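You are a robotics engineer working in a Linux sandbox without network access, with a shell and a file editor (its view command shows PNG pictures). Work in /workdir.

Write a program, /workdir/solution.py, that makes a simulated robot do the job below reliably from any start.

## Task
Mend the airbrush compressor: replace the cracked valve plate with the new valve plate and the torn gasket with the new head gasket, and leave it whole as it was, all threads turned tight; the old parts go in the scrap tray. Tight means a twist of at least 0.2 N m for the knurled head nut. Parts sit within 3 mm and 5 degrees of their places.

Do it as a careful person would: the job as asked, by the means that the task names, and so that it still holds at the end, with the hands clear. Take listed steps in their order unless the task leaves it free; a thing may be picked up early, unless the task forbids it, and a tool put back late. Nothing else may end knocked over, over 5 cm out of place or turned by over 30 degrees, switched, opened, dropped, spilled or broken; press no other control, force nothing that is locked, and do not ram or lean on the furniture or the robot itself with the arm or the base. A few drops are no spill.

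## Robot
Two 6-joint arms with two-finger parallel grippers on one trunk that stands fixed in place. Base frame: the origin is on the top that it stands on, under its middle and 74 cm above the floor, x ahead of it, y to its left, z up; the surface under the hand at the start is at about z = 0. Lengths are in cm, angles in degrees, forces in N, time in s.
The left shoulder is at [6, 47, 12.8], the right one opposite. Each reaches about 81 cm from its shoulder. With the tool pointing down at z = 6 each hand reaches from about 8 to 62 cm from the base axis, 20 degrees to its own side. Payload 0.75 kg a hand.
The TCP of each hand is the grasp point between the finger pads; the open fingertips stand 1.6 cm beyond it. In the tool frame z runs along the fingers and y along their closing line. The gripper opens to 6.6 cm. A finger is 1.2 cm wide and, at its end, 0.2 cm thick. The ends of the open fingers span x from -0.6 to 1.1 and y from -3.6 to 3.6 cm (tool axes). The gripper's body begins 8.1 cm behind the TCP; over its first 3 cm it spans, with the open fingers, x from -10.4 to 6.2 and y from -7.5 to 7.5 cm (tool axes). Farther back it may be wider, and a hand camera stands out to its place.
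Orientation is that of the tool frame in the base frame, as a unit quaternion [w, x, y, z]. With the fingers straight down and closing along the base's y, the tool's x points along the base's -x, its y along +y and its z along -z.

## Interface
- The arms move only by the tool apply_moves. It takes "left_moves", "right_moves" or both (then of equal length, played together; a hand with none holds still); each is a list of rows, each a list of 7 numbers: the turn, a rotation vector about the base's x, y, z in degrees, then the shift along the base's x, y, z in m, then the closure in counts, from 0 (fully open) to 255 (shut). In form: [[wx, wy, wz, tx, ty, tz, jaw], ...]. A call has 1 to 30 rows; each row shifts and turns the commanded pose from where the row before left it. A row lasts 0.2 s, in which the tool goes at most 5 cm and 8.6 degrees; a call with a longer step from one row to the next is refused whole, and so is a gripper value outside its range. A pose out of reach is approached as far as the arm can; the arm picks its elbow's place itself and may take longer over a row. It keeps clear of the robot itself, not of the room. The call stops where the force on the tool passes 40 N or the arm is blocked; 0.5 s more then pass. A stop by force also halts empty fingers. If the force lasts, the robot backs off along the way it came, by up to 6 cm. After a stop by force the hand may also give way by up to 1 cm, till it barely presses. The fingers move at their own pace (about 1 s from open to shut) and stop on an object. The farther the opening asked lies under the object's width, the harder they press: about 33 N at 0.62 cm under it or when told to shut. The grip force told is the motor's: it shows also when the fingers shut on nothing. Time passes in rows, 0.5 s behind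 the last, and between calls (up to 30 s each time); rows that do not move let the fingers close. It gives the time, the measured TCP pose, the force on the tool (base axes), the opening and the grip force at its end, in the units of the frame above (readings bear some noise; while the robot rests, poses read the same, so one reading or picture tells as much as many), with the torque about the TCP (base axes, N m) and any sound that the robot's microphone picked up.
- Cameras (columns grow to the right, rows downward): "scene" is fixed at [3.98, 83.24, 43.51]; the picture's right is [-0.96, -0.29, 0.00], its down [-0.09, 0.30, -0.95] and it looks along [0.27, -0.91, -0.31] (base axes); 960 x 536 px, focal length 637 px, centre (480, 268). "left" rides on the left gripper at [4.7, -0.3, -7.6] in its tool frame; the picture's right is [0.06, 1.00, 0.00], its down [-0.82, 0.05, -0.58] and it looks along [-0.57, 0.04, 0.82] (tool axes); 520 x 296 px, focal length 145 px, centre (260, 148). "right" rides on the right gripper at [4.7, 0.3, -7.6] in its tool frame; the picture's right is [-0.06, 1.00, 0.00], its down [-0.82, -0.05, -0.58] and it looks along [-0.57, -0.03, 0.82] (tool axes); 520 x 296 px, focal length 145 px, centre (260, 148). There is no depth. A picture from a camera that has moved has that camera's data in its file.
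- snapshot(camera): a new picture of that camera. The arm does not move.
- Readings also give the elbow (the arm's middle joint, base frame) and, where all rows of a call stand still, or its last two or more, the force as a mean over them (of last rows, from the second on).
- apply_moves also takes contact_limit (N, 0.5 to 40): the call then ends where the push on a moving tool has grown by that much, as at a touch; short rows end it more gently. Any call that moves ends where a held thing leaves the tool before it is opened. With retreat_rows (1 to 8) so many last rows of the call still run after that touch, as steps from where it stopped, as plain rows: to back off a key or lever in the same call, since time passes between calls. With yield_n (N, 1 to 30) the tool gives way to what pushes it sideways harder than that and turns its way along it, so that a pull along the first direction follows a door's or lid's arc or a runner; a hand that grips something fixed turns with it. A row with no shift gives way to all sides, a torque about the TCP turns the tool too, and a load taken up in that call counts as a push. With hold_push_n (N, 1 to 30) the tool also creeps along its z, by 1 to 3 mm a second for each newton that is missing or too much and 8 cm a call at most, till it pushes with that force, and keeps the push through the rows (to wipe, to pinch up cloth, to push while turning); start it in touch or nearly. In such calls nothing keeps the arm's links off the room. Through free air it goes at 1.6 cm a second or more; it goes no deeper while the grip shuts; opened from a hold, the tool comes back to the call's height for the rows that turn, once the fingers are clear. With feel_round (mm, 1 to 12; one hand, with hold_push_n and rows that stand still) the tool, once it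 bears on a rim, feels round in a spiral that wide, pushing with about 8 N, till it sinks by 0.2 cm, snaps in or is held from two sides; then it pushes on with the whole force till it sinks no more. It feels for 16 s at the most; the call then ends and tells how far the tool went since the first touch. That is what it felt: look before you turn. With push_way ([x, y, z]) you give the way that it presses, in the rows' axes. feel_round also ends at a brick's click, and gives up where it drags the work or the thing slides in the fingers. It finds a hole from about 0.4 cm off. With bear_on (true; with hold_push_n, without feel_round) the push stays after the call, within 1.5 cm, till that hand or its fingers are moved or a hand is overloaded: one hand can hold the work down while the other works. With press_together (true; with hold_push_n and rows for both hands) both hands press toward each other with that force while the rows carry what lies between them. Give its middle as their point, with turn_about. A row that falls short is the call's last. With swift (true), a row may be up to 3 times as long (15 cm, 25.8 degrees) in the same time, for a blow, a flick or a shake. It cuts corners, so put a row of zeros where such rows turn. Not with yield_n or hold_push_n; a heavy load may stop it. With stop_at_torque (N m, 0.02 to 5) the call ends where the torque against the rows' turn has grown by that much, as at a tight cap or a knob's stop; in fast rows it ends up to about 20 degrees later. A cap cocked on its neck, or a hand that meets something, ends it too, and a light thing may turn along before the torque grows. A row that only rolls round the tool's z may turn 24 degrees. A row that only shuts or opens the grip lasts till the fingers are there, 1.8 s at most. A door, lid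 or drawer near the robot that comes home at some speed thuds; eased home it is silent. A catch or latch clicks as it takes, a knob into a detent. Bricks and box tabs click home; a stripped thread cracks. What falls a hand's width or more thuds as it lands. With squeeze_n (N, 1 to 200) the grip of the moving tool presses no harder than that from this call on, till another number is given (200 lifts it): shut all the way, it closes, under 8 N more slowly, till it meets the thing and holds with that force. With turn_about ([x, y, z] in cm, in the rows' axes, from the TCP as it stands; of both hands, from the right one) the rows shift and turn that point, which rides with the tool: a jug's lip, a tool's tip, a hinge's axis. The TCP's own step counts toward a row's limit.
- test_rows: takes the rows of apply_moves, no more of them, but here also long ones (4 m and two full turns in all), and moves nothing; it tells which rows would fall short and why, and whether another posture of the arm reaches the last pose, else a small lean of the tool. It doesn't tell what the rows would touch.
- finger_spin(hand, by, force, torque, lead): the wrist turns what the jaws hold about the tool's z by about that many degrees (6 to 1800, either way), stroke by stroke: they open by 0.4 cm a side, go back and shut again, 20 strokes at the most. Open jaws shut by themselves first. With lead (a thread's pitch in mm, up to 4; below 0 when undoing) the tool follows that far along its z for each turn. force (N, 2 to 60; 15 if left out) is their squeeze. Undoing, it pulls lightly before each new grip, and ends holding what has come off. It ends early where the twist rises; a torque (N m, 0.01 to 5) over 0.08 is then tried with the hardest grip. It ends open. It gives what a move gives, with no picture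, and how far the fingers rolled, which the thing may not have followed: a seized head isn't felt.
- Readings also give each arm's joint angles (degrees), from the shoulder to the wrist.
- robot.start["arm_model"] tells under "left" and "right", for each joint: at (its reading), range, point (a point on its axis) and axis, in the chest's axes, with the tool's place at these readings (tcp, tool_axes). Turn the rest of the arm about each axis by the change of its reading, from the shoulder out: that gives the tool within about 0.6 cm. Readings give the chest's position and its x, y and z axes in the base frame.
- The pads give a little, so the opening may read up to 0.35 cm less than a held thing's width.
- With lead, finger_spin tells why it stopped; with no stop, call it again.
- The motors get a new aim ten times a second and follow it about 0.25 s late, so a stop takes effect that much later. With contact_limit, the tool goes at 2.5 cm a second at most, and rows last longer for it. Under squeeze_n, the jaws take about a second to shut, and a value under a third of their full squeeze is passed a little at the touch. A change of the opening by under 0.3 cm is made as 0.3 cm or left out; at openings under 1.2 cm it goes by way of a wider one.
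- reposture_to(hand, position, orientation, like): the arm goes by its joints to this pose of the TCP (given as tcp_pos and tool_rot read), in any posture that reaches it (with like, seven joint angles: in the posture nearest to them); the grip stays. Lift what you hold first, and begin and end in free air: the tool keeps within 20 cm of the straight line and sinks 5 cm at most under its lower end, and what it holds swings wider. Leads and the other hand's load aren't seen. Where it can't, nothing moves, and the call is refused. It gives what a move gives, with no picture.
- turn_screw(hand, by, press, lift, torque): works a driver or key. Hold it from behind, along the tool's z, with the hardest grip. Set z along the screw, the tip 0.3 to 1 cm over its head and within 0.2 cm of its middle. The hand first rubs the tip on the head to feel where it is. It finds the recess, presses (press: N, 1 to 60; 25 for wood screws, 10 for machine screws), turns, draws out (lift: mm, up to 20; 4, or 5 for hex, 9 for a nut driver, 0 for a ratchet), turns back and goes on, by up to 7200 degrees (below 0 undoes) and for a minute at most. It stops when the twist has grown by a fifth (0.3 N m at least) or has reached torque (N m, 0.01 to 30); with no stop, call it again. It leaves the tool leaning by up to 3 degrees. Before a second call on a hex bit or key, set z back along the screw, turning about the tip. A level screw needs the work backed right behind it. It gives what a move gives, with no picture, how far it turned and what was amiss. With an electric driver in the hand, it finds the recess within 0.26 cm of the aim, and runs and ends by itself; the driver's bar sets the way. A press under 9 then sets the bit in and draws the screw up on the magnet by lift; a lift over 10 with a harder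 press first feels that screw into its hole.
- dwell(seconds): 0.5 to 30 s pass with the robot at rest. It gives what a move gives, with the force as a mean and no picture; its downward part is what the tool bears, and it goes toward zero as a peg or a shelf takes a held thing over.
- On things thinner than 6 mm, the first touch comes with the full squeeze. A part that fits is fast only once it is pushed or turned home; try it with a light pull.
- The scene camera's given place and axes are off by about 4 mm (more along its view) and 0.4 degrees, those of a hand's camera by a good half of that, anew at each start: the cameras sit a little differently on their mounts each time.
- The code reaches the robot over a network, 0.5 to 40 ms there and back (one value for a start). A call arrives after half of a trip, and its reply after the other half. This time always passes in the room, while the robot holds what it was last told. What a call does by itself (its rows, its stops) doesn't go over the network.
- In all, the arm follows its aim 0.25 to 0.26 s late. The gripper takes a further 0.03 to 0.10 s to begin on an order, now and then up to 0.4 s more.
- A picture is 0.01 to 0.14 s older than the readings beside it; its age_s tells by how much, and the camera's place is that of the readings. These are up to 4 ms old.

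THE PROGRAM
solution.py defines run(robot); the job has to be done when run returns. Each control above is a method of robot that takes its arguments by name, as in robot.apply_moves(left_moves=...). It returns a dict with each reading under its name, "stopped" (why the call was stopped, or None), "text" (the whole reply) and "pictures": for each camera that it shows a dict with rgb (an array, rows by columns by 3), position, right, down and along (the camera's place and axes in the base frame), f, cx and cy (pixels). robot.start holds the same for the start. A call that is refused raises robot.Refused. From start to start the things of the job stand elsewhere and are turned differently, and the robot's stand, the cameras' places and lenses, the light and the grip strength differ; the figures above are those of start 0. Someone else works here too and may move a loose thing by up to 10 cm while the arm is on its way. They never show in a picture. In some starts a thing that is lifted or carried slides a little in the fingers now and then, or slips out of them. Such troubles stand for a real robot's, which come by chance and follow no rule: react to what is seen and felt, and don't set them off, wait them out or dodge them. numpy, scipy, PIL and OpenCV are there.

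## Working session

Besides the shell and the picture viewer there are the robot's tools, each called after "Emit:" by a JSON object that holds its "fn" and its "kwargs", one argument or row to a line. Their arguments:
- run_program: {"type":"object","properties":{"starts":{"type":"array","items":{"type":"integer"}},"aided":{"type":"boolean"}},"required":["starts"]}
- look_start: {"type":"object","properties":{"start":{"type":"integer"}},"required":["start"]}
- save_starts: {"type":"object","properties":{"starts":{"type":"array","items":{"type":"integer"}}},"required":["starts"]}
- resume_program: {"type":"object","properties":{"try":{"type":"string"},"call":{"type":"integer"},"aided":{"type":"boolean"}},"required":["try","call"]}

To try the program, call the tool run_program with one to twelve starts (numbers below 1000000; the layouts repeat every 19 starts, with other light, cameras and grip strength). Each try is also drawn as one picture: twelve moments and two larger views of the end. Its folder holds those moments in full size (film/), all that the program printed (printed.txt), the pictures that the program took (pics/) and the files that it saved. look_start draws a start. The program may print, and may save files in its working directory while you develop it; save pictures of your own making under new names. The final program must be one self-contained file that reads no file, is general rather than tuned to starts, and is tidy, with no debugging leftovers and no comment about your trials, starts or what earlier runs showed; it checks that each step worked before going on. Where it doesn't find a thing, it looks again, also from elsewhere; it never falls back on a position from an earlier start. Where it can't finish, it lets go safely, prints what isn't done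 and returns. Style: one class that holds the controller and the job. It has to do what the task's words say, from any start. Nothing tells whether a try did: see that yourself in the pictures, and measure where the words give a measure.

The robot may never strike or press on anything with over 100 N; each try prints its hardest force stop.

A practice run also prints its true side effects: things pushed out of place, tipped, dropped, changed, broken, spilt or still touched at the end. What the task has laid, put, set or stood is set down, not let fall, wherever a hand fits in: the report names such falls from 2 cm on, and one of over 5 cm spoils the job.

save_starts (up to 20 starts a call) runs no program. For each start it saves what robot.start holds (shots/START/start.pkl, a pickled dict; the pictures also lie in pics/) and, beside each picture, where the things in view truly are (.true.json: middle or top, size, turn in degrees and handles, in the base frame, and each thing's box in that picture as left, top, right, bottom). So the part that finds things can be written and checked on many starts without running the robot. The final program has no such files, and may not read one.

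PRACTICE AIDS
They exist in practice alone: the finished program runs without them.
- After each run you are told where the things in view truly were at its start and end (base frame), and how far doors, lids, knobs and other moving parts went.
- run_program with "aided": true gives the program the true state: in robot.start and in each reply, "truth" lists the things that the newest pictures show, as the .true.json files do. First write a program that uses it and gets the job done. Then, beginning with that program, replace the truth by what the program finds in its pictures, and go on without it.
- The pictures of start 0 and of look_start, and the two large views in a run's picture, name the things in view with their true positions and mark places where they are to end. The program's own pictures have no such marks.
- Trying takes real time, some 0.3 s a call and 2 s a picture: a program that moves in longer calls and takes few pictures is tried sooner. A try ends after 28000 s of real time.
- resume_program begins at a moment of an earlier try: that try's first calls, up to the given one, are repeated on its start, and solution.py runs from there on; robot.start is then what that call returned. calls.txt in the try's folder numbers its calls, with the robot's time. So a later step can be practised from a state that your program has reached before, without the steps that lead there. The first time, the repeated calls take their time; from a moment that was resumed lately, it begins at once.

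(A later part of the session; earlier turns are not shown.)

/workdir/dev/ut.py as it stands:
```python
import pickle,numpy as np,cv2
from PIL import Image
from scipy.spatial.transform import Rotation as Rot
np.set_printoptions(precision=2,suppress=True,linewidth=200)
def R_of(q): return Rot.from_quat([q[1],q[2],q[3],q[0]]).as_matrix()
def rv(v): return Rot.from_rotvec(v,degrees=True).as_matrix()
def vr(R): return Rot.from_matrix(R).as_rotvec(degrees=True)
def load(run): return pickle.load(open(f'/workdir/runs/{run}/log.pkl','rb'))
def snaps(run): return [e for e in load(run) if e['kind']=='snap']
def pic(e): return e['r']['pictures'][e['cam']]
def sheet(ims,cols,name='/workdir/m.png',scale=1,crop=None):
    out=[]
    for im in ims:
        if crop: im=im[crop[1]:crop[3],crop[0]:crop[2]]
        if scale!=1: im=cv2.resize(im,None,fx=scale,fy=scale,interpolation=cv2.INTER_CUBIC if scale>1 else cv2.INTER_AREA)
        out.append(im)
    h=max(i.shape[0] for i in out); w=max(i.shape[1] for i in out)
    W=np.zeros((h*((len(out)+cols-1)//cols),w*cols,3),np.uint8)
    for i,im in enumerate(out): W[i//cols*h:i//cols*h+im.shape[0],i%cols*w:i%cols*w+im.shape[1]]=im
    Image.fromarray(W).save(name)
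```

```bash
cd /workdir/runs; awk '/STEP 12 /,/STEP 13 /' 021_start13/trace.txt | cut -c1-220 | head -130
```

```text
STEP 12 fit the head cover call 734 time 879.4
 route head cover fit right fit lean 8 to [38.11 -4.37 15.3 ] -95 cpu 0.0
  travel 735 right [ 15.02 -31.18   7.27   5.95   5.36  70.48] miss [ 0.27 -0.01  0.11] [-0.11 -0.28 -0.26]
  sight 736 head cover table True 0.8 1 chg [ 0.02 -0.08 -0.01 -0.1  -0.09 -0.25] ERR [ 0.15 -0.02 -0.01] true [14.7, -31.1, 0.6] yaw -50.0 tilt 0
  lower 743 calls 7 until 1.90 got 1.96 miss [-0.06  0.07] [ 0.28 -0.16 -0.23] F [2.8, 2.3, 0.6]
  sight 744 head cover table True 0.83 1 chg [-0.01  0.02 -0.03 -0.14  0.16  0.02] ERR [ 0.16 -0.   -0.04] true [14.7, -31.1, 0.6] yaw -50.0 tilt 0
REPLY 745 None ["right hand out of reach, approached as far as the arm can: row 1 (row 1: the arm would meet the robot's body; short by 1.0 cm and 0.0 degrees)"]
REPLY 746 None ["right hand out of reach, approached as far as the arm can: row 1 (row 1: the arm would meet the robot's body; short by 0.9 cm and 0.0 degrees)"]
  lower 747 calls 3 until 0.00 got 1.97 miss [-0.48 -0.5 ] [-0.44  0.49 -0.19] F [-0.5, -1.2, -3.2]
>> Once more: the fingers met something beside the head cover.
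STEP 12 fit the head cover call 747 time 892.8
 route head cover fit right fit lean 8 to [38.11 -4.37 15.3 ] -95 cpu 0.0
  travel 748 right [ 14.99 -31.22   7.27   5.86   5.56  70.22] miss [-0.33 -0.22  1.61] [-0.19  0.2  -0.09]
  sight 749 head cover table True 0.81 1 chg [-0.   -0.01  0.04  0.08 -0.24 -0.03] ERR [ 0.15 -0.01  0.  ] true [14.7, -31.1, 0.6] yaw -50.0 tilt 0
  lower 759 calls 10 until 1.90 got 1.96 miss [-0.05  0.04] [-0.2   0.16 -0.04] F [-1.3, 1.9, 2.8]
  sight 760 head cover table True 0.83 1 chg [ 0.01  0.02 -0.02 -0.12  0.22  0.02] ERR [ 0.17 -0.   -0.02] true [14.7, -31.1, 0.6] yaw -50.0 tilt 0
REPLY 761 None ["right hand out of reach, approached as far as the arm can: row 1 (row 1: the arm would meet the robot's body; short by 0.9 cm and 0.0 degrees)"]
REPLY 762 None ["right hand out of reach, approached as far as the arm can: row 1 (row 1: the arm would meet the robot's body; short by 0.9 cm and 0.0 degrees)"]
  lower 763 calls 3 until 0.00 got 1.94 miss [-0.49 -0.42] [-1.01  0.85  0.23] F [-0.3, -1.1, -3.9]
>> Once more: the fingers met something beside the head cover.
STEP 12 fit the head cover call 763 time 905.5
 route head cover fit right fit lean 8 to [38.11 -4.37 15.3 ] -95 cpu 0.0
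  travel 765 right [ 15.   -31.22   7.27   5.82   5.58  70.22] miss [0.31 0.5  0.66] [ 0.81 -0.85  0.12]
  sight 766 head cover table True 0.84 1 chg [ 0.01  0.04 -0.17  0.08  0.02 -0.09] ERR [ 0.2   0.02 -0.19] true [14.7, -31.1, 0.6] yaw -50.0 tilt 0
  lower 777 calls 11 until 1.90 got 1.83 miss [ 0.05 -0.  ] [-0.01  0.31  0.19] F [-0.4, 1.5, 2.9]
  sight 778 head cover table True 0.84 1 chg [-0.   -0.04  0.16 -0.03  0.07  0.09] ERR [ 0.18 -0.   -0.03] true [14.7, -31.1, 0.6] yaw -50.0 tilt 0
REPLY 781 None ["right hand out of reach, approached as far as the arm can: row 1 (row 1: the arm would meet the robot's body; short by 0.3 cm and 0.0 degrees)"]
REPLY 782 None ["right hand out of reach, approached as far as the arm can: row 1 (row 1: the arm would meet the robot's body; short by 0.3 cm and 0.0 degrees)"]
REPLY 784 None ["right hand out of reach, approached as far as the arm can: row 1 (row 1: the arm would meet the robot's body; short by 0.3 cm and 0.0 degrees)"]
  lower 785 calls 7 until 0.00 got 0.65 miss [-0.44 -0.33] [-0.76  1.15  0.14] F [0.0, 0.2, -4.2]
  shut 787 head cover 0.0 25.8
>> Once more: the fingers did not shut on the head cover.
STEP 12 fit the head cover call 788 time 927.4
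 route head cover fit right fit lean 8 to [38.11 -4.37 15.3 ] -95 cpu 0.0
  travel 789 right [ 15.01 -31.22   7.27   5.92   5.59  70.26] miss [-0.44  0.71  1.73] [-0.05  0.22 -0.04]
  sight 790 head cover table True 0.82 1 chg [-0.   -0.03  0.03 -0.02 -0.23 -0.03] ERR [ 0.15  0.08 -0.  ] true [14.7, -31.2, 0.6] yaw -50.0 tilt 0
  lower 803 calls 13 until 1.90 got 1.97 miss [-0.02 -0.02] [ 0.09 -0.33 -0.07] F [-0.6, 1.5, 2.6]
  sight 804 head cover table True 0.85 1 chg [-0.02  0.01 -0.01  0.07  0.14  0.01] ERR [ 0.14  0.1  -0.01] true [14.7, -31.2, 0.6] yaw -50.0 tilt 0
REPLY 805 None ["right hand out of reach, approached as far as the arm can: row 1 (row 1: the arm would meet the robot's body; short by 0.9 cm and 0.0 degrees)"]
REPLY 806 None ["right hand out of reach, approached as far as the arm can: row 1 (row 1: the arm would meet the robot's body; short by 0.9 cm and 0.0 degrees)"]
  lower 807 calls 3 until 0.00 got 1.94 miss [-0.36 -0.49] [-0.68  0.45  0.36] F [-0.8, 1.1, -4.0]
>> Once more: the fingers met something beside the head cover.
STEP 12 fit the head cover call 807 time 943.3
 route head cover fit right fit lean 8 to [38.11 -4.37 15.3 ] -95 cpu 0.0
  travel 809 right [ 14.97 -31.22   7.27   5.89   5.49  70.14] miss [0.17 0.57 0.77] [ 0.74 -0.76  0.13]
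  sight 810 head cover table True 0.8 1 chg [ 0.06  0.   -0.17  0.02 -0.1  -0.1 ] ERR [ 0.18  0.06 -0.18] true [14.7, -31.2, 0.6] yaw -50.0 tilt 0
REPLY 816 None ["right hand out of reach, approached as far as the arm can: row 1 (row 1: the arm would meet the robot's body; short by 0.3 cm and 0.0 degrees)"]
  lower 827 calls 17 until 1.90 got 1.92 miss [0.05 0.04] [ 0.06 -0.06 -0.21] F [0.4, 0.5, 3.4]
  sight 828 head cover table True 0.83 1 chg [-0.04  0.01  0.16 -0.04  0.15  0.11] ERR [ 0.16  0.1  -0.02] true [14.7, -31.2, 0.6] yaw -50.0 tilt 0
REPLY 829 None ["right hand out of reach, approached as far as the arm can: row 1 (row 1: the arm would meet the robot's body; short by 0.7 cm and 0.0 degrees)"]
REPLY 830 None ["right hand out of reach, approached as far as the arm can: row 1 (row 1: the arm would meet the robot's body; short by 0.7 cm and 0.0 degrees)"]
  lower 831 calls 3 until 0.00 got 1.71 miss [-0.27 -0.33] [-0.65  0.59 -0.14] F [-0.2, -0.6, -3.3]
>> Once more: the fingers met something beside the head cover.
STEP 12 fit the head cover call 831 time 963.4
 route head cover fit right fit lean 8 to [38.11 -4.37 15.3 ] -95 cpu 0.0
  travel 833 right [ 14.99 -31.22   7.27   5.91   5.55  70.22] miss [0.41 0.27 0.55] [ 0.89 -0.89 -0.15]
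  sight 834 head cover table True 0.82 1 chg [ 0.   -0.01 -0.16 -0.03 -0.05 -0.15] ERR [ 0.15  0.09 -0.18] true [14.7, -31.2, 0.6] yaw -50.0 tilt 0
  lower 841 calls 7 until 1.90 got 1.94 miss [0.15 0.02] [-0.32  0.21  0.01] F [0.3, -0.4, 2.4]
  sight 842 head cover table True 0.84 1 chg [-0.02  0.02  0.15  0.08  0.04  0.13] ERR [ 0.15  0.12 -0.03] true [14.7, -31.2, 0.6] yaw -50.0 tilt 0
REPLY 844 None ["right hand out of reach, approached as far as the arm can: row 1 (row 1: the arm would meet the robot's body; short by 0.3 cm and 0.0 degrees)"]
REPLY 845 None ["right hand out of reach, approached as far as the arm can: row 1 (row 1: the arm would meet the robot's body; short by 0.4 cm and 0.0 degrees)"]
REPLY 846 None ["right hand out of reach, approached as far as the arm can: row 1 (row 1: the arm would meet the robot's body; short by 0.5 cm and 0.0 degrees)"]
REPLY 847 None ["right hand out of reach, approached as far as the arm can: row 1 (row 1: the arm would meet the robot's body; short by 0.4 cm and 0.0 degrees)"]
  lower 848 calls 6 until 0.00 got 0.92 miss [-0.29 -0.39] [-1.02  0.89 -0.06] F [-0.8, -0.7, -4.4]
>> Once more: the fingers met something beside the head cover.
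STEP 12 fit the head cover call 848 time 976.8
 route head cover fit right fit lean 8 to [38.11 -4.37 15.3 ] -95 cpu 0.0
  travel 849 right [ 14.98 -31.21   7.27   5.95   5.5   70.14] miss [0.5  0.18 1.6 ] [ 0.07  0.37 -1.04]
  sight 850 head cover table True 0.8 1 chg [ 0.03 -0.03  0.    0.05 -0.06 -0.  ] ERR [ 0.15  0.07 -0.02] true [14.7, -31.2, 0.6] yaw -50.0 tilt 0
  lower 859 calls 9 until 1.90 got 1.91 miss [-0.01  0.09] [0.05 0.16 0.11] F [2.0, 0.9, 3.3]
  sight 860 head cover table True 0.83 1 chg [-0.02  0.04  0.01  0.04  0.02  0.01] ERR [ 0.17  0.11 -0.02] true [14.7, -31.2, 0.6] yaw -50.0 tilt 0
REPLY 861 None ["right hand out of reach, approached as far as the arm can: row 1 (row 1: the arm would meet the robot's body; short by 1.0 cm and 0.0 degrees)"]
REPLY 862 None ["right hand out of reach, approached as far as the arm can: row 1 (row 1: the arm would meet the robot's body; short by 0.8 cm and 0.0 degrees)"]
REPLY 863 None ["right hand out of reach, approached as far as the arm can: row 1 (row 1: the arm would meet the robot's body; short by 0.7 cm and 0.0 degrees)"]
REPLY 864 None ["right hand out of reach, approached as far as the arm can: row 1 (row 1: the arm would meet the robot's body; short by 0.8 cm and 0.0 degrees)"]
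  lower 865 calls 5 until 0.00 got 1.74 miss [-0.52 -0.46] [-0.73  0.99 -0.11] F [0.2, -1.1, -3.9]
>> Once more: the fingers met something beside the head cover.
STEP 12 fit the head cover call 865 time 990.6
 route head cover fit right fit lean 8 to [38.11 -4.37 15.3 ] -95 cpu 0.0
  travel 867 right [ 15.   -31.21   7.27   5.98   5.4   70.22] miss [0.21 0.28 0.5 ] [ 0.73 -0.71 -0.08]
  sight 868 head cover table True 0.83 1 chg [ 0.03 -0.05 -0.12 -0.14 -0.12 -0.05] ERR [ 0.15  0.06 -0.13] true [14.7, -31.2, 0.6] yaw -50.0 tilt 0
  lower 877 calls 9 until 1.90 got 1.92 miss [0.01 0.05] [0.02 0.06 0.26] F [-0.9, 2.1, 3.6]
  sight 878 head cover table True 0.84 1 chg [-0.02  0.02  0.1   0.19  0.17  0.05] ERR [ 0.15  0.09 -0.03] true [14.7, -31.2, 0.6] yaw -50.0 tilt 0
REPLY 879 None ["right hand out of reach, approached as far as the arm can: row 1 (row 1: the arm would meet the robot's body; short by 0.7 cm and 0.0 degrees)"]
REPLY 880 None ["right hand out of reach, approached as far as the arm can: row 1 (row 1: the arm would meet the robot's body; short by 0.8 cm and 0.0 degrees)"]
REPLY 881 None ["right hand out of reach, approached as far as the arm can: row 1 (row 1: the arm would meet the robot's body; short by 0.8 cm and 0.0 degrees)"]
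REPLY 882 None ["right hand out of reach, approached as far as the arm can: row 1 (row 1: the arm would meet the robot's body; short by 0.7 cm and 0.0 degrees)"]
  lower 883 calls 5 until 0.00 got 1.70 miss [-0.42 -0.47] [-0.75  0.86  0.5 ] F [-1.0, 0.1, -3.4]
>> Once more: the fingers met something beside the head cover.
STEP 12 fit the head cover call 883 time 1005.2
 route head cover fit right fit lean 8 to [38.11 -4.37 15.3 ] -95 cpu 0.0
  travel 885 right [ 14.98 -31.24   7.27   6.05   5.4   70.2 ] miss [0.4  0.44 0.74] [ 0.56 -0.89 -0.5 ]
  sight 886 head cover table True 0.81 1 chg [ 0.02  0.02 -0.1  -0.2  -0.16  0.02] ERR [ 0.17  0.09 -0.13] true [14.7, -31.2, 0.6] yaw -50.0 tilt 0
  lower 894 calls 8 until 1.90 got 1.91 miss [-0.05  0.01] [ 0.22 -0.03  0.02] F [1.1, -0.8, 3.0]
  sight 895 head cover table True 0.83 1 chg [-0.   -0.    0.11  0.21  0.16 -0.05] ERR [ 0.17  0.09 -0.02] true [14.7, -31.2, 0.6] yaw -50.0 tilt 0
REPLY 896 None ["right hand out of reach, approached as far as the arm can: row 1 (row 1: the arm would meet the robot's body; short by 0.8 cm and 0.0 degrees)"]
REPLY 897 None ["right hand out of reach, approached as far as the arm can: row 1 (row 1: the arm would meet the robot's body; short by 0.7 cm and 0.0 degrees)"]
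REPLY 898 None ["right hand out of reach, approached as far as the arm can: row 1 (row 1: the arm would meet the robot's body; short by 0.7 cm and 0.0 degrees)"]
REPLY 900 None ["right hand out of reach, approached as far as the arm can: row 1 (row 1: the arm would meet the robot's body; short by 0.4 cm and 0.0 degrees)"]
REPLY 901 None ["right hand out of reach, approached as far as the arm can: row 1 (row 1: the arm would meet the robot's body; short by 0.3 cm and 0.0 degrees)"]
REPLY 916 None ["right hand out of reach, approached as far as the arm can: row 1 (row 1: the arm would meet the robot's body; short by 0.7 cm and 0.0 degrees)"]
  lower 916 calls 21 until 0.00 got 0.08 miss [-0.07  0.05] [-0.02  0.22  0.4 ] F [-0.8, 0.7, 1.8]
  shut 917 head cover 5.48 33.3
  lift 920 calls 3 True [-0.08 -0.07  1.63] F [-0.4, 0.3, -5.0]
  sight 921 head cover right True 0.76 1 chg [ 0.01  0.02 -0.01 -0.05  0.16 -0.35] ERR [0.2 0.  0. ] true [14.6, -31.2, 2.2] yaw -50.0 tilt 1
REPLY 922 None ['right hand out of reach, approached as far as the arm can: row 18 (row 18: the arm is stretched; short by 1.8 cm and 2.0 degrees)']
>> Once more: the right arm did not arrive (out of reach).
  lift 922 calls 0 True [0. 0. 0.] F [-3.2, -4.8, -2.6]
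 route head cover park right park lean 8 to [ 15. -31.   0.] -91 cpu 0.0
  travel 923 right [ 14.98 -31.09   5.35   8.01  -0.16  28.65] miss [ 0.39  0.11 -0.15] [ 0.09 -0.2  -1.05]
  sight 924 head cover right True 0.73 1 chg [-0.13  0.05 -0.06 -0.11 -0.56 -0.03] ERR [ 0.24  0.14 -0.1 ] true [15.2, -30.9, 3.9] yaw -92.0 tilt 0
  lower 932 calls 8 until -1.00 got 0.03 miss [ 0.07 -0.01] [ 0.04 -0.25  0.06] F [0.8, 1.5, 8.0]
  lift 938 calls 5 True [0.02 0.   2.81] F [1.3, -0.2, -4.3]
  sight 939 head cover table True 0.84 1 chg [ 0.05 -0.06  0.05 -0.16 -0.05  0.13] ERR [ 0.21  0.13 -0.02] true [14.8, -31.2, 0.6] yaw -91.0 tilt 0
STEP 12 fit the head cover call 939 time 1060.3
 route head cover fit right fit lean 8 to [38.11 -4.37 15.3 ] -95 cpu 0.0
  travel 940 right [ 15.02 -31.24   7.27   7.95   0.03  28.82] miss [ 0.13 -0.19 -0.76] [-0.7   0.17 -0.41]
  sight 941 head cover table True 0.82 1 chg [ 0.03 -0.   -0.01  0.06 -0.13 -0.08] ERR [ 0.21  0.1  -0.02] true [14.8, -31.2, 0.6] yaw -91.0 tilt 0
  lower 948 calls 7 until 1.90 got 1.93 miss [ 0.07 -0.02] [ 0.17 -0.06  0.21] F [1.7, -0.3, 2.6]
  sight 949 head cover table True 0.78 1 chg [ 0.    0.01  0.   -0.13  0.09  0.07] ERR [ 0.22  0.1  -0.02] true [14.8, -31.2, 0.6] yaw -91.0 tilt 0
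  lower 954 calls 5 until 0.00 got -0.01 miss [ 0.08 -0.04] [0.1  0.06 0.05] F [1.0, 0.6, 3.0]
  shut 955 head cover 5.48 32.9
  lift 958 calls 3 True [-0.12 -0.05  1.5 ] F [-0.1, 0.2, -4.4]
  sight 959 head cover right True 0.71 1 chg [-0.11  0.06 -0.1   0.21 -0.48  0.05] ERR [ 0.2   0.14 -0.03] true [14.8, -31.2, 2.0] yaw -91.0 tilt 1
  travel 960 right [38.03 -4.73 22.73  8.56 -0.5  32.45] miss [-0.02  0.16  0.  ] [-0.07 -0.3  -0.15]
  sight 961 head cover right True 0.82 1 chg [ 0.12 -0.    0.04 -0.12  0.49 -0.03] ERR [ 0.15  0.11 -0.06] true [38.1, -4.6, 21.5] yaw -95.0 tilt 1
  sight 961 compressor  True 0.59 1 chg [-0.    0.    0.    0.    0.   -0.01] off [-0.15 -0.17  0.35]
  lower 963 calls 2 until 4.70 got 4.51 miss [-0.01  0.09] [-0.    0.28 -0.27] F [6.8, 9.8, 3.3]
  sight 964 head cover right True 0.81 1 chg [-0.03 -0.01  0.   -0.01 -0.03 -0.05] ERR [ 0.05  0.09 -0.09] true [38.2, -4.5, 20.4] yaw -95.0 tilt 0
  sight 964 compressor  True 0.53 4 chg [ 0.01 -0.01  0.    0.    0.   -0.  ] off [-0.14 -0.18  0.35]
```

```bash
cd /workdir/runs; for s in 2 3; do echo == $s; grep -B7 -A8 "is not seen in its place" 021_start$s/trace.txt | cut -c1-200; done; echo == 8; grep -B12 -A10 "Once" 021_start8/trace.txt | cut -c1-200; echo == 10;  grep -B8 -A8 "torn gasket has moved" 021_start10/trace.txt | cut -c1-200
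```

```text
== 2
  sight 586 compressor  True 0.62 1 chg [-0.   -0.    0.    0.    0.   -0.01] off [-0.04  0.16  0.34]
  lower 593 calls 4 until 5.70 got 5.63 miss [0.03 0.02] [ 0.86  0.4  -0.04] F [6.8, -12.3, 3.4]
  sight 594 head gasket left True 0.72 1 chg [ 0.01  0.01 -0.02  0.17  0.05  0.09] ERR [ 0.03 -0.04  0.06] true [26.1, -0.6, 18.4] yaw -125.0 tilt 0
  lower 612 calls 18 until -1.00 got 0.06 miss [0.1  0.01] [-0.65 -0.45  0.36] F [-0.1, 1.3, -2.6]
  lift 616 calls 3 True [-0.01  0.03  1.84] F [-2.3, 8.0, -4.7]
  sight 617 compressor  True 0.42 4 chg [ 0.01  0.06  0.    0.    0.   -0.01] off [-0.03  0.22  0.34]
  sight 617 head gasket compressor True 0.58 4 chg [-0.06  0.16  0.51  2.32 -0.35 -0.23] ERR [ 0.05 -0.11 -0.24] true [26.2, -0.6, 13.6] yaw -126.0 tilt 17
>> Once more: the head gasket is not seen in its place.
  travel 618 left [30.   44.18 28.    0.    0.    0.  ] miss [-0.14 -0.16 -0.41] [ 0.22  0.65 -0.51]
  travel 620 right [25.49 -2.61 23.    0.    0.    0.  ] miss [-0.02 -0.39  0.19] [-0.09 -0.09 -0.05]
  sight 621 head gasket compressor True 0.72 1 chg [-0.28  0.04  0.   -0.06 -0.55  0.03] ERR [ 0.    0.23 -0.05] true [26.3, -0.7, 12.9] yaw -125.0 tilt 0
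STEP 10 fit the head gasket call 621 time 768.7
>> Done: fit the head gasket.
STEP 11 fit the cylinder head call 621 time 768.7
 route cylinder head fit right fit lean 4 to [26.29 -0.78 13.1 ] -126 cpu 0.0
  travel 622 right [ 33.75 -13.56   7.64   2.38   3.29  94.2 ] miss [0.2  0.21 0.7 ] [ 0.42 -0.66 -0.48]
--
  sight 824 second sleeve right True 0.65 7 chg [ 0.01  0.04  0.   -0.   -0.01  0.  ] ERR [-0.17  0.03 -0.01] true [24.4, -3.3, 20.0] yaw -23.0 tilt 0
  sight 824 compressor  True 0.58 4 chg [0.   0.   0.   0.   0.   0.01] off [-0.16  0.17  0.42]
  lower 832 calls 8 until 2.00 got 2.00 miss [0.01 0.05] [-0.13  0.23  0.06] F [2.8, 7.9, 3.2]
  lower 843 calls 11 until -1.00 got 0.00 miss [-0.07 -0.06] [0.19 0.16 0.16] F [-3.6, -1.8, -5.2]
  lift 848 calls 4 True [-0.02 -0.02  3.23] F [-3.4, -9.3, -4.9]
  sight 849 compressor  True 0.55 4 chg [ 0.   -0.    0.    0.    0.   -0.01] off [-0.15  0.17  0.4 ]
  sight 849 second sleeve compressor False 0.36 4 chg [-0.  0.  0.  0.  0. -0.] 
>> Once more: the second sleeve is not seen in its place.
  travel 850 right [23.74 -5.11 23.    0.    0.    0.  ] miss [ 0.03  0.18 -0.32] [-0.44  0.25  0.22]
  sight 851 second sleeve compressor True 0.45 4 chg [ 0.08  0.03  0.   -0.   -0.    0.  ] ERR [-0.15 -0.06  0.  ] true [24.4, -3.3, 16.9] yaw -23.0 tilt 0
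STEP 14 fit the second sleeve call 851 time 998.0
>> Done: fit the second sleeve.
STEP 15 screw the first nut tight call 851 time 998.0
 route first nut fit left fit lean 0 to [28.13  1.78 18.1 ] -64 cpu 0.0
  travel 852 right [ 30.   -44.18  28.     0.     0.     0.  ] miss [-0.03  0.06 -0.36] [-0.16  0.68  0.3 ]
  travel 854 left [17.92 16.98  7.25  0.    0.   30.  ] miss [0.17 0.47 0.25] [-0.    0.13  0.14]
== 3
  sight 813 first sleeve left True 0.6 7 chg [ 0.02  0.01  0.    0.   -0.    0.  ] ERR [ 0.06 -0.04 -0.04] true [27.0, 5.4, 19.9] yaw -86.0 tilt 0
  sight 813 compressor  True 0.64 1 chg [-0.   -0.01  0.    0.    0.    0.02] off [-0.49  0.14  0.67]
  lower 819 calls 6 until 2.00 got 1.96 miss [ 0.02 -0.02] [ 0.13  0.12 -0.05] F [5.3, -8.7, 2.5]
  lower 830 calls 11 until -1.00 got -0.01 miss [0.03 0.03] [-0.58 -0.38 -0.04] F [0.2, 2.7, -5.9]
  lift 835 calls 4 True [-0.03 -0.03  2.99] F [-3.5, 8.0, -3.1]
  sight 836 compressor  True 0.56 4 chg [0.01 0.   0.   0.   0.   0.  ] off [-0.48  0.14  0.67]
  sight 836 first sleeve compressor False 0.36 4 chg [0. 0. 0. 0. 0. 0.] 
>> Once more: the first sleeve is not seen in its place.
  travel 837 left [26.13  7.63 23.    0.    0.    0.  ] miss [ 0.02 -0.16 -0.33] [ 0.52  0.39 -0.09]
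  sight 838 first sleeve compressor True 0.44 4 chg [-0.13 -0.01  0.    0.   -0.   -0.  ] ERR [0.   0.08 0.  ] true [27.0, 5.4, 16.9] yaw -86.0 tilt 0
STEP 13 fit the first sleeve call 838 time 973.8
>> Done: fit the first sleeve.
STEP 14 fit the second sleeve call 838 time 973.8
 route second sleeve fit right fit lean 4 to [28.51 -0.18 16.3 ] 64 cpu 0.0
  travel 839 left [30.   44.18 28.    0.    0.    0.  ] miss [ 0.1  -0.27 -0.27] [ 0.3   0.67 -0.51]
  travel 841 right [  7.49 -16.16   7.34   4.    -0.19   0.  ] miss [0.06 0.08 0.52] [ 0.84  0.09 -0.09]
== 8
  sight 210 second nut table True 0.69 4 chg [-0.08  0.02 -0.06  0.    0.01  0.  ] ERR [-0.04 -0.1   0.  ] true [15.4, -18.8, 0.7] yaw -86.0 tilt 0
  search 210 second nut False 0.71 4  
>> Done: take the second nut off.
STEP 3 take the first sleeve off call 210 time 329.4
 route first sleeve park left park lean 0 to [10.5 17.   0. ] -81 cpu 0.0
  travel 211 right [ 30.   -44.18  28.     0.     0.     0.  ] miss [-0.37  0.04 -0.1 ] [0.21 0.11 0.46]
  travel 213 left [25.01  3.01 22.7   0.    0.    0.  ] miss [0.09 0.5  0.36] [-0.01  0.2   0.32]
  sight 214 compressor  True 0.59 1 chg [0.   0.   0.   0.   0.   0.01] off [ 0.28 -0.3   0.01]
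  lower 220 calls 6 until 2.10 got 2.04 miss [-0.03 -0.04] [0.16 0.28 0.08] F [2.5, -5.5, 3.4]
  sight 221 compressor  True 0.54 4 chg [ 0.    0.01  0.    0.    0.   -0.  ] off [ 0.29 -0.29  0.01]
  lower 231 calls 10 until 0.00 got 0.08 miss [-0.1   0.37] [ 0.28  0.04 -0.12] F [-3.2, 7.6, -4.5]
  shut 232 first sleeve 1.23 32.7
>> Once more: the first sleeve has slipped out of the fingers.
  travel 235 left [24.22  4.84 23.    0.    0.    0.  ] miss [ 0.16 -0.12 -0.42] [ 0.31  0.28 -0.11]
  sight 236 first sleeve compressor True 0.51 4 chg [ 0.01  0.1   0.    0.   -0.   -0.  ] ERR [-0.02 -0.08  0.  ] true [25.5, 3.2, 16.9] yaw -100.0 tilt 0
STEP 3 take the first sleeve off call 236 time 357.1
 route first sleeve park left park lean 0 to [10.5 17.   0. ] -81 cpu 0.0
  travel 237 left [25.02  3.   22.7   0.    0.    0.  ] miss [-0.06  0.39  0.2 ] [-0.29 -0.02 -0.06]
  sight 238 compressor  True 0.55 4 chg [-0. -0.  0.  0.  0.  0.] off [ 0.29 -0.3   0.01]
  lower 243 calls 5 until 2.10 got 2.14 miss [ 0.02 -0.07] [0.14 0.08 0.11] F [2.4, -4.3, 2.9]
  sight 244 compressor  True 0.54 4 chg [ 0.    0.01  0.    0.    0.   -0.01] off [ 0.29 -0.29  0.  ]
  lower 252 calls 8 until 0.00 got 0.19 miss [-0.22  0.36] [0.39 0.32 0.19] F [-2.3, 7.5, -2.7]
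  shut 253 first sleeve 1.33 33.2
--
  lower 354 calls 7 until -1.00 got 0.20 miss [ 0.05 -0.06] [-0.39  0.05  0.28] F [1.7, -0.1, 8.5]
  lift 360 calls 5 True [-0.06  0.06  2.85] F [-1.3, 0.3, -4.4]
  sight 361 head cover table True 0.81 1 chg [-0.08 -0.03 -0.18 -0.28  0.16 -0.1 ] ERR [ 0.1  -0.1  -0.08] true [15.3, 26.2, 0.6] yaw -111.0 tilt 0
>> Done: take the head cover off.
STEP 6 take the cylinder head off call 361 time 481.8
 route cylinder head park left park lean 0 to [ 6. 29.  0.] -111 cpu 0.0
  travel 362 left [ 23.97   0.19  23.     0.     0.   -41.92] miss [0.13 0.38 0.38] [-0.05 -0.27 -0.13]
  sight 363 compressor  True 0.71 1 chg [ 0.01  0.02  0.    0.    0.   -0.01] off [ 0.2  -0.24  0.08]
  lower 370 calls 7 until 3.10 got 3.17 miss [-0.04  0.01] [-0.04 -0.09  0.12] F [4.2, -12.4, 2.6]
  sight 371 compressor  True 0.71 1 chg [0.02 0.01 0.   0.   0.   0.02] off [ 0.21 -0.22  0.09]
  lower 379 calls 8 until 0.00 got -0.51 miss [-0.05  0.05] [-0.26 -0.14  0.02] F [3.8, -10.3, 0.7]
  shut 381 cylinder head 5.69 32.8
>> Once more: the fingers did not shut on the cylinder head.
STEP 6 take the cylinder head off call 382 time 502.8
 route cylinder head park left park lean 0 to [ 6. 29.  0.] -111 cpu 0.0
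  travel 383 left [ 24.     0.15  23.     0.     0.   -41.92] miss [-0.13  0.26  0.36] [-0.24 -0.18 -0.02]
  sight 384 compressor  True 0.71 1 chg [-0.01 -0.01  0.    0.    0.    0.01] off [ 0.21 -0.24  0.1 ]
  lower 392 calls 8 until 3.10 got 3.08 miss [0.01 0.06] [ 0.36  0.07 -0.05] F [4.8, -13.0, 3.3]
  sight 393 compressor  True 0.68 1 chg [-0.   -0.01  0.    0.    0.    0.  ] off [ 0.21 -0.24  0.1 ]
  lower 399 calls 6 until 0.00 got 0.03 miss [-0.05  0.03] [0.28 0.06 0.27] F [4.9, -11.4, 2.1]
  shut 400 cylinder head 5.14 32.5
  lift 410 calls 10 True [0.03 0.05 7.52] F [-5.6, 12.1, -8.0]
  sight 411 cylinder head left True 0.77 1 chg [-0.05  0.05  0.02  0.36 -0.08 -0.33] ERR [ 0.02 -0.03  0.05] true [24.3, 0.4, 21.7] yaw -111.0 tilt 0
== 10
 route torn gasket scrap right scrap lean 0 to [ 28.36 -20.37   0.4 ] 12 cpu 0.0
  travel 457 left [30.   44.18 28.    0.    0.    0.  ] miss [-0.26  0.01 -0.23] [0.1  0.17 0.03]
  travel 460 right [ 14.99   0.81   6.95  -0.22   0.02 100.25] miss [0.21 0.05 0.94] [ 0.68 -0.22 -0.45]
  sight 461 torn gasket table True 0.69 4 chg [ 0.01 -0.14  0.04  0.11 -0.39  0.13] ERR [-0.15 -0.17  0.12] true [15.5, 0.9, 0.3] yaw 0.0 tilt 0
  search 461 torn gasket False 0.71 4  
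  lower 468 calls 7 until 1.40 got 1.46 miss [-0.04 -0.06] [-0.09  0.2   0.11] F [0.4, -2.5, 1.9]
  sight 469 torn gasket table False 0.06 4 chg [ 0.  0.  0.  0. -0. -0.] 
  search 469 torn gasket True 0.71 4 [16.46 -5.37  0.13 -0.46  0.49  3.85] ERR [-0.08 -0.2   0.08] true [16.9, -5.1, 0.3] yaw 4.0 tilt 0
>> Once more: the torn gasket has moved.
STEP 7 scrap the torn gasket call 469 time 611.4
  travel 470 right [ 26.52 -18.86  28.     0.     0.     0.  ] miss [-0.22  0.16 -0.55] [-0.73  0.32  0.86]
  search 471 scrap tray False 0.31 2  
  travel 472 right [ 26.52 -18.86  28.     0.     0.    90.  ] miss [-0.11  0.1  -0.32] [-0.5   0.26 -0.36]
  search 473 scrap tray False 0.21 2  
  travel 474 right [ 26.52 -18.86  28.     0.     0.   -90.  ] miss [-0.08  0.07 -0.21] [-0.4   0.23  0.72]
  search 475 scrap tray False 0.26 2  
  travel 476 right [ 26.52 -18.86  16.     0.     0.     0.  ] miss [-0.06  0.12 11.62] [-0.23  0.05 -0.17]
```

```bash
cd /workdir/w; cat rp.py off.py; cd ../runs; grep -n "tray" 021_start10/trace.txt | cut -c1-200;  grep -n "tray" 021_start8/trace.txt | cut -c1-200; grep -h "search.*tray" 021_start{2,3,5,6,11,13}/trace.txt | cut -c1-160
```

```text
"""replay helper: load(run) -> log; at(run,n) -> (mender, picture)"""
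from off import *
import copy
_c={}
def load(run):
    if run not in _c: _c[run]=pickle.load(open(f'/workdir/runs/{run}/log.pkl','rb'))
    return _c[run]
def at(run,n,cls=Spy):
    L=load(run); s=L['shots'][n]; m=cls.__new__(cls); m.__dict__.update(copy.deepcopy(s['mem'])); m.matches=[]
    import glob
    ks=sorted(k for k in L['shots'] if k>0); fs=sorted((f for f in glob.glob(f'/workdir/runs/{run}/pics/*.png') if 'scene' not in f),key=lambda f:int(f.split('/')[-1].split('_')[0]))
    f=[fs[len(fs)-len(ks)+ks.index(n)]]; assert s['hand'] in f[0],f
    shot=dict(L['shots'][-n]); shot['rgb']=np.array(Image.open(f[0]).convert('RGB'))
    p=m.develop(s['hand'],shot); p['truth']=s['truth']; return m,p
import sys,pickle,json,time,importlib.util,numpy as np,cv2
from PIL import Image
np.set_printoptions(precision=2,suppress=True,linewidth=220)
sys.path.insert(0,'/workdir'); sys.path.insert(0,'/workdir/dev')
import core
from core import *
from ut import sheet
class Fake:
    def __init__(s,start): s.start=pickle.load(open(f'/workdir/shots/{start%19}/start.pkl','rb'))
def overlay(m,pic,names,scale=2,crop=None):
    im=cv2.resize(pic['rgb'].astype('u1'),None,fx=scale,fy=scale,interpolation=cv2.INTER_CUBIC)
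    for name in names:
        if name!='compressor' and name not in m.things: continue
        P=m.where(name); model=m.compressor_shapes() if name=='compressor' else [(c,s,l+P[2,3]) for c,s,l in m.part_shapes(name)]
        pts,px,n,i,o=m.edges(pic,model,inv(m.camera(pic))@P,m.scenery(pic,name))
        if not len(px): continue
        f,w=m.trace(pic,px,n,i,o,1.5); w=w/(1+(((px-f)*n).sum(1)/.45)**2)
        for u,k in zip(px,w): cv2.circle(im,tuple(((u+.5)*scale-.5).round().astype(int).tolist()),1,(255,0,255) if k>.3 else (255,255,0),-1)
    if crop: im=im[int(crop[1]*scale):int(crop[3]*scale),int(crop[0]*scale):int(crop[2]*scale)]
    return im
class Spy(Mender):
    def fit(s,*a):
        r=super().fit(*a); s.matches.append(round(r[0],2)); return r
    matches=[]
33:  search 14 scrap tray True 0.79 11 [ 31.61 -16.47   0.     0.     0.   -77.14] ERR [ 1.49  2.46 -0.05] true [30.6, -19.0, 1.3] yaw -78.0 tilt 0
162:  search 394 scrap tray False 0.29 2  
164:  search 396 scrap tray False 0.32 2  
166:  search 398 scrap tray False 0.21 2  
168:  search 400 scrap tray False 0.33 2  
170:  search 402 scrap tray False 0.17 2  
172:  search 404 scrap tray True 0.37 2 [ 27.7  -17.24   0.     0.     0.   -77.99] ERR [-2.53  1.82 -0.05] true [30.6, -19.0, 1.3] yaw -78.0 tilt 0
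199:  search 471 scrap tray False 0.31 2  
201:  search 473 scrap tray False 0.21 2  
203:  search 475 scrap tray False 0.26 2  
205:  search 477 scrap tray False 0.23 2  
207:  search 479 scrap tray False 0.21 2  
209:  search 481 scrap tray False 0.11 2  
211:  search 483 scrap tray False 0.11 2  
213:  search 485 scrap tray False 0.21 2  
215:  search 487 scrap tray False 0.23 2  
217:  search 489 scrap tray False 0.25 2  
219:  search 491 scrap tray True 0.39 2 [ 27.77 -17.42   0.     0.     0.   -77.91] ERR [-2.46  1.66 -0.05] true [30.6, -19.0, 1.3] yaw -78.0 tilt 0
235:  search 536 scrap tray False 0.25 2  
237:  search 538 scrap tray False 0.2 2  
239:  search 540 scrap tray False 0.25 2  
241:  search 542 scrap tray True 0.4 2 [ 28.67 -21.92   0.     0.     0.   -76.37] ERR [-1.55 -2.54 -0.05] true [30.6, -19.3, 1.3] yaw -77.0 tilt 0
245:  search 544 scrap tray False 0.2 2  
247:  search 546 scrap tray False 0.29 2  
249:  search 548 scrap tray False 0.15 2  
251:  search 550 scrap tray False 0.35 2  
253:  search 552 scrap tray True 0.4 2 [ 30.55 -17.4    0.     0.     0.   -76.62] ERR [ 0.32  1.98 -0.05] true [30.6, -19.3, 1.3] yaw -77.0 tilt 0
286:  search 650 scrap tray True 0.45 2 [ 27.55 -17.66   0.     0.     0.   -77.19] ERR [-2.37  1.42 -0.05] true [30.3, -19.0, 1.3] yaw -77.0 tilt 0
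33:  search 14 scrap tray True 0.68 10 [ 32.27 -27.97   0.     0.     0.   -83.55] ERR [-2.15  1.91 -0.05] true [34.8, -29.7, 1.3] yaw -83.0 tilt 0
188:  search 434 scrap tray True 0.43 2 [ 32.13 -28.08   0.     0.     0.   -83.41] ERR [-2.42  1.71 -0.05] true [34.8, -29.7, 1.3] yaw -83.0 tilt 0
205:  search 482 scrap tray False 0.31 2  
207:  search 484 scrap tray False 0.35 2  
209:  search 486 scrap tray True 0.4 2 [ 36.1  -31.24   0.     0.     0.   -83.55] ERR [ 1.65 -1.75 -0.05] true [34.7, -29.4, 1.3] yaw -84.0 tilt 0
213:  search 488 scrap tray True 0.39 2 [ 31.94 -27.76   0.     0.     0.   -83.37] ERR [-2.5   1.74 -0.05] true [34.7, -29.4, 1.3] yaw -84.0 tilt 0
230:  search 541 scrap tray False 0.26 2  
232:  search 543 scrap tray False 0.33 2  
234:  search 545 scrap tray False 0.25 2  
236:  search 547 scrap tray False 0.28 2  
238:  search 549 scrap tray False 0.16 2  
240:  search 551 scrap tray False 0.21 2  
242:  search 553 scrap tray False 0.23 2  
244:  search 555 scrap tray False 0.32 2  
246:  search 557 scrap tray False 0.26 2  
248:  search 559 scrap tray True 0.42 2 [ 35.9  -31.2    0.     0.     0.   -84.27] ERR [ 1.51 -1.89 -0.05] true [34.7, -29.2, 1.3] yaw -84.0 tilt 0
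  search 14 scrap tray True 0.7 11 [  30.28  -28.73    0.     -0.     -0.   -168.11] ERR [-0.35  0.03 -0.05] true [30.9, -28.5, 1.3] yaw -78.0 tilt 0
  search 390 scrap tray True 0.5 2 [  30.6   -28.75    0.     -0.     -0.   -167.43] ERR [-0.5  -0.08 -0.05] true [30.9, -28.5, 1.3] yaw -78.0 tilt 0
  search 440 scrap tray True 0.6 2 [  30.51  -28.62    0.     -0.     -0.   -167.46] ERR [-0.39  0.01 -0.05] true [30.6, -28.5, 1.3] yaw -78.0 tilt 0
  search 442 scrap tray True 0.57 2 [  30.5   -28.61    0.     -0.     -0.   -167.11] ERR [-0.41  0.02 -0.05] true [30.6, -28.5, 1.3] yaw -78.0 tilt 0
  search 495 scrap tray True 0.44 2 [  30.23  -28.62    0.     -0.     -0.   -167.23] ERR [-0.45  0.08 -0.05] true [30.3, -28.6, 1.3] yaw -78.0 tilt 0
  search 14 scrap tray True 0.71 11 [ 25.72 -27.9    0.     0.     0.     8.45] ERR [-0.32 -0.16 -0.05] true [25.5, -28.1, 1.3] yaw -82.0 tilt 0
  search 387 scrap tray True 0.71 1 [ 25.68 -27.83   0.     0.     0.     8.12] ERR [-0.15 -0.04 -0.05] true [25.5, -28.1, 1.3] yaw -82.0 tilt 0
  search 439 scrap tray True 0.79 1 [ 25.4  -28.11   0.     0.     0.     8.13] ERR [-0.09 -0.27 -0.05] true [25.1, -28.2, 1.3] yaw -82.0 tilt 0
  search 441 scrap tray True 0.79 1 [ 25.4  -28.12   0.     0.     0.     7.9 ] ERR [-0.1  -0.28 -0.05] true [25.1, -28.2, 1.3] yaw -82.0 tilt 0
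  search 492 scrap tray True 0.79 1 [ 25.54 -28.09   0.     0.     0.     8.2 ] ERR [-0.01 -0.29 -0.05] true [25.1, -28.2, 1.3] yaw -82.0 tilt 0
  search 14 scrap tray True 0.64 10 [ 34.61 -29.41   0.     0.     0.   168.93] ERR [-0.27  0.14 -0.05] true [34.9, -29.4, 1.3] yaw -101.0 tilt 0
  search 381 scrap tray True 0.75 1 [ 34.42 -29.25   0.     0.     0.   168.86] ERR [-0.43  0.1  -0.05] true [34.9, -29.4, 1.3] yaw -101.0 tilt 0
  search 431 scrap tray True 0.78 1 [ 34.9  -29.24   0.     0.     0.   168.79] ERR [-0.46  0.04 -0.05] true [35.3, -29.4, 1.3] yaw -101.0 tilt 0
  search 433 scrap tray True 0.77 1 [ 34.93 -29.17   0.     0.     0.   168.96] ERR [-0.43  0.11 -0.05] true [35.3, -29.4, 1.3] yaw -101.0 tilt 0
  search 491 scrap tray True 0.8 1 [ 34.42 -29.15   0.     0.     0.   168.85] ERR [-0.49  0.03 -0.05] true [34.8, -29.3, 1.3] yaw -101.0 tilt 0
  search 14 scrap tray True 0.74 11 [ 28.56 -33.34   0.     0.     0.     9.07] ERR [ 0.1  -0.18 -0.05] true [28.4, -33.1, 1.3] yaw -81.0 tilt 0
  search 393 scrap tray True 0.54 2 [ 28.66 -33.33   0.     0.     0.     8.72] ERR [ 0.19 -0.11 -0.05] true [28.4, -33.1, 1.3] yaw -81.0 tilt 0
  search 444 scrap tray True 0.54 2 [ 28.72 -33.24   0.     0.     0.     9.06] ERR [ 0.28  0.03 -0.05] true [28.4, -33.1, 1.3] yaw -81.0 tilt 0
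  search 446 scrap tray True 0.51 2 [ 28.72 -33.19   0.     0.     0.     9.02] ERR [ 0.28  0.07 -0.05] true [28.4, -33.1, 1.3] yaw -81.0 tilt 0
  search 501 scrap tray True 0.49 2 [ 28.73 -33.3    0.     0.     0.     8.73] ERR [ 0.28 -0.03 -0.05] true [28.4, -33.1, 1.3] yaw -81.0 tilt 0
  search 14 scrap tray True 0.79 11 [ 31.41 -30.17   0.     0.     0.   -10.7 ] ERR [ 0.01 -0.14 -0.05] true [31.4, -30.1, 1.3] yaw -101.0 tilt 0
  search 389 scrap tray True 0.83 1 [ 31.44 -30.12   0.     0.     0.   -11.14] ERR [-0.11  0.02 -0.05] true [31.4, -30.1, 1.3] yaw -101.0 tilt 0
  search 439 scrap tray True 0.71 1 [ 31.79 -30.22   0.     0.     0.   -11.21] ERR [-0.13 -0.06 -0.05] true [31.7, -30.2, 1.3] yaw -101.0 tilt 0
  search 441 scrap tray True 0.76 1 [ 31.78 -30.23   0.     0.     0.   -11.36] ERR [-0.13 -0.07 -0.05] true [31.7, -30.2, 1.3] yaw -101.0 tilt 0
  search 497 scrap tray True 0.6 2 [ 32.38 -30.31   0.     0.     0.   -11.16] ERR [-0.16 -0.22 -0.05] true [32.2, -30.2, 1.3] yaw -101.0 tilt 0
  search 14 scrap tray True 0.66 10 [ 34.86 -31.96   0.     0.     0.   -13.35] ERR [ 0.17  0.27 -0.05] true [34.1, -32.4, 1.3] yaw -104.0 tilt 0
  search 359 scrap tray True 0.59 2 [ 34.34 -32.42   0.     0.     0.   -14.18] ERR [ 0.13 -0.2  -0.05] true [34.1, -32.4, 1.3] yaw -104.0 tilt 0
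  search 406 scrap tray True 0.63 2 [ 33.88 -32.31   0.     0.     0.   -13.82] ERR [ 0.11 -0.17 -0.05] true [33.7, -32.3, 1.3] yaw -104.0 tilt 0
  search 408 scrap tray True 0.6 2 [ 33.87 -32.36   0.     0.     0.   -13.88] ERR [ 0.1  -0.22 -0.05] true [33.7, -32.3, 1.3] yaw -104.0 tilt 0
  search 461 scrap tray True 0.58 2 [ 33.47 -32.3    0.     0.     0.   -13.79] ERR [ 0.11 -0.24 -0.05] true [33.3, -32.2, 1.3] yaw -104.0 tilt 0
```

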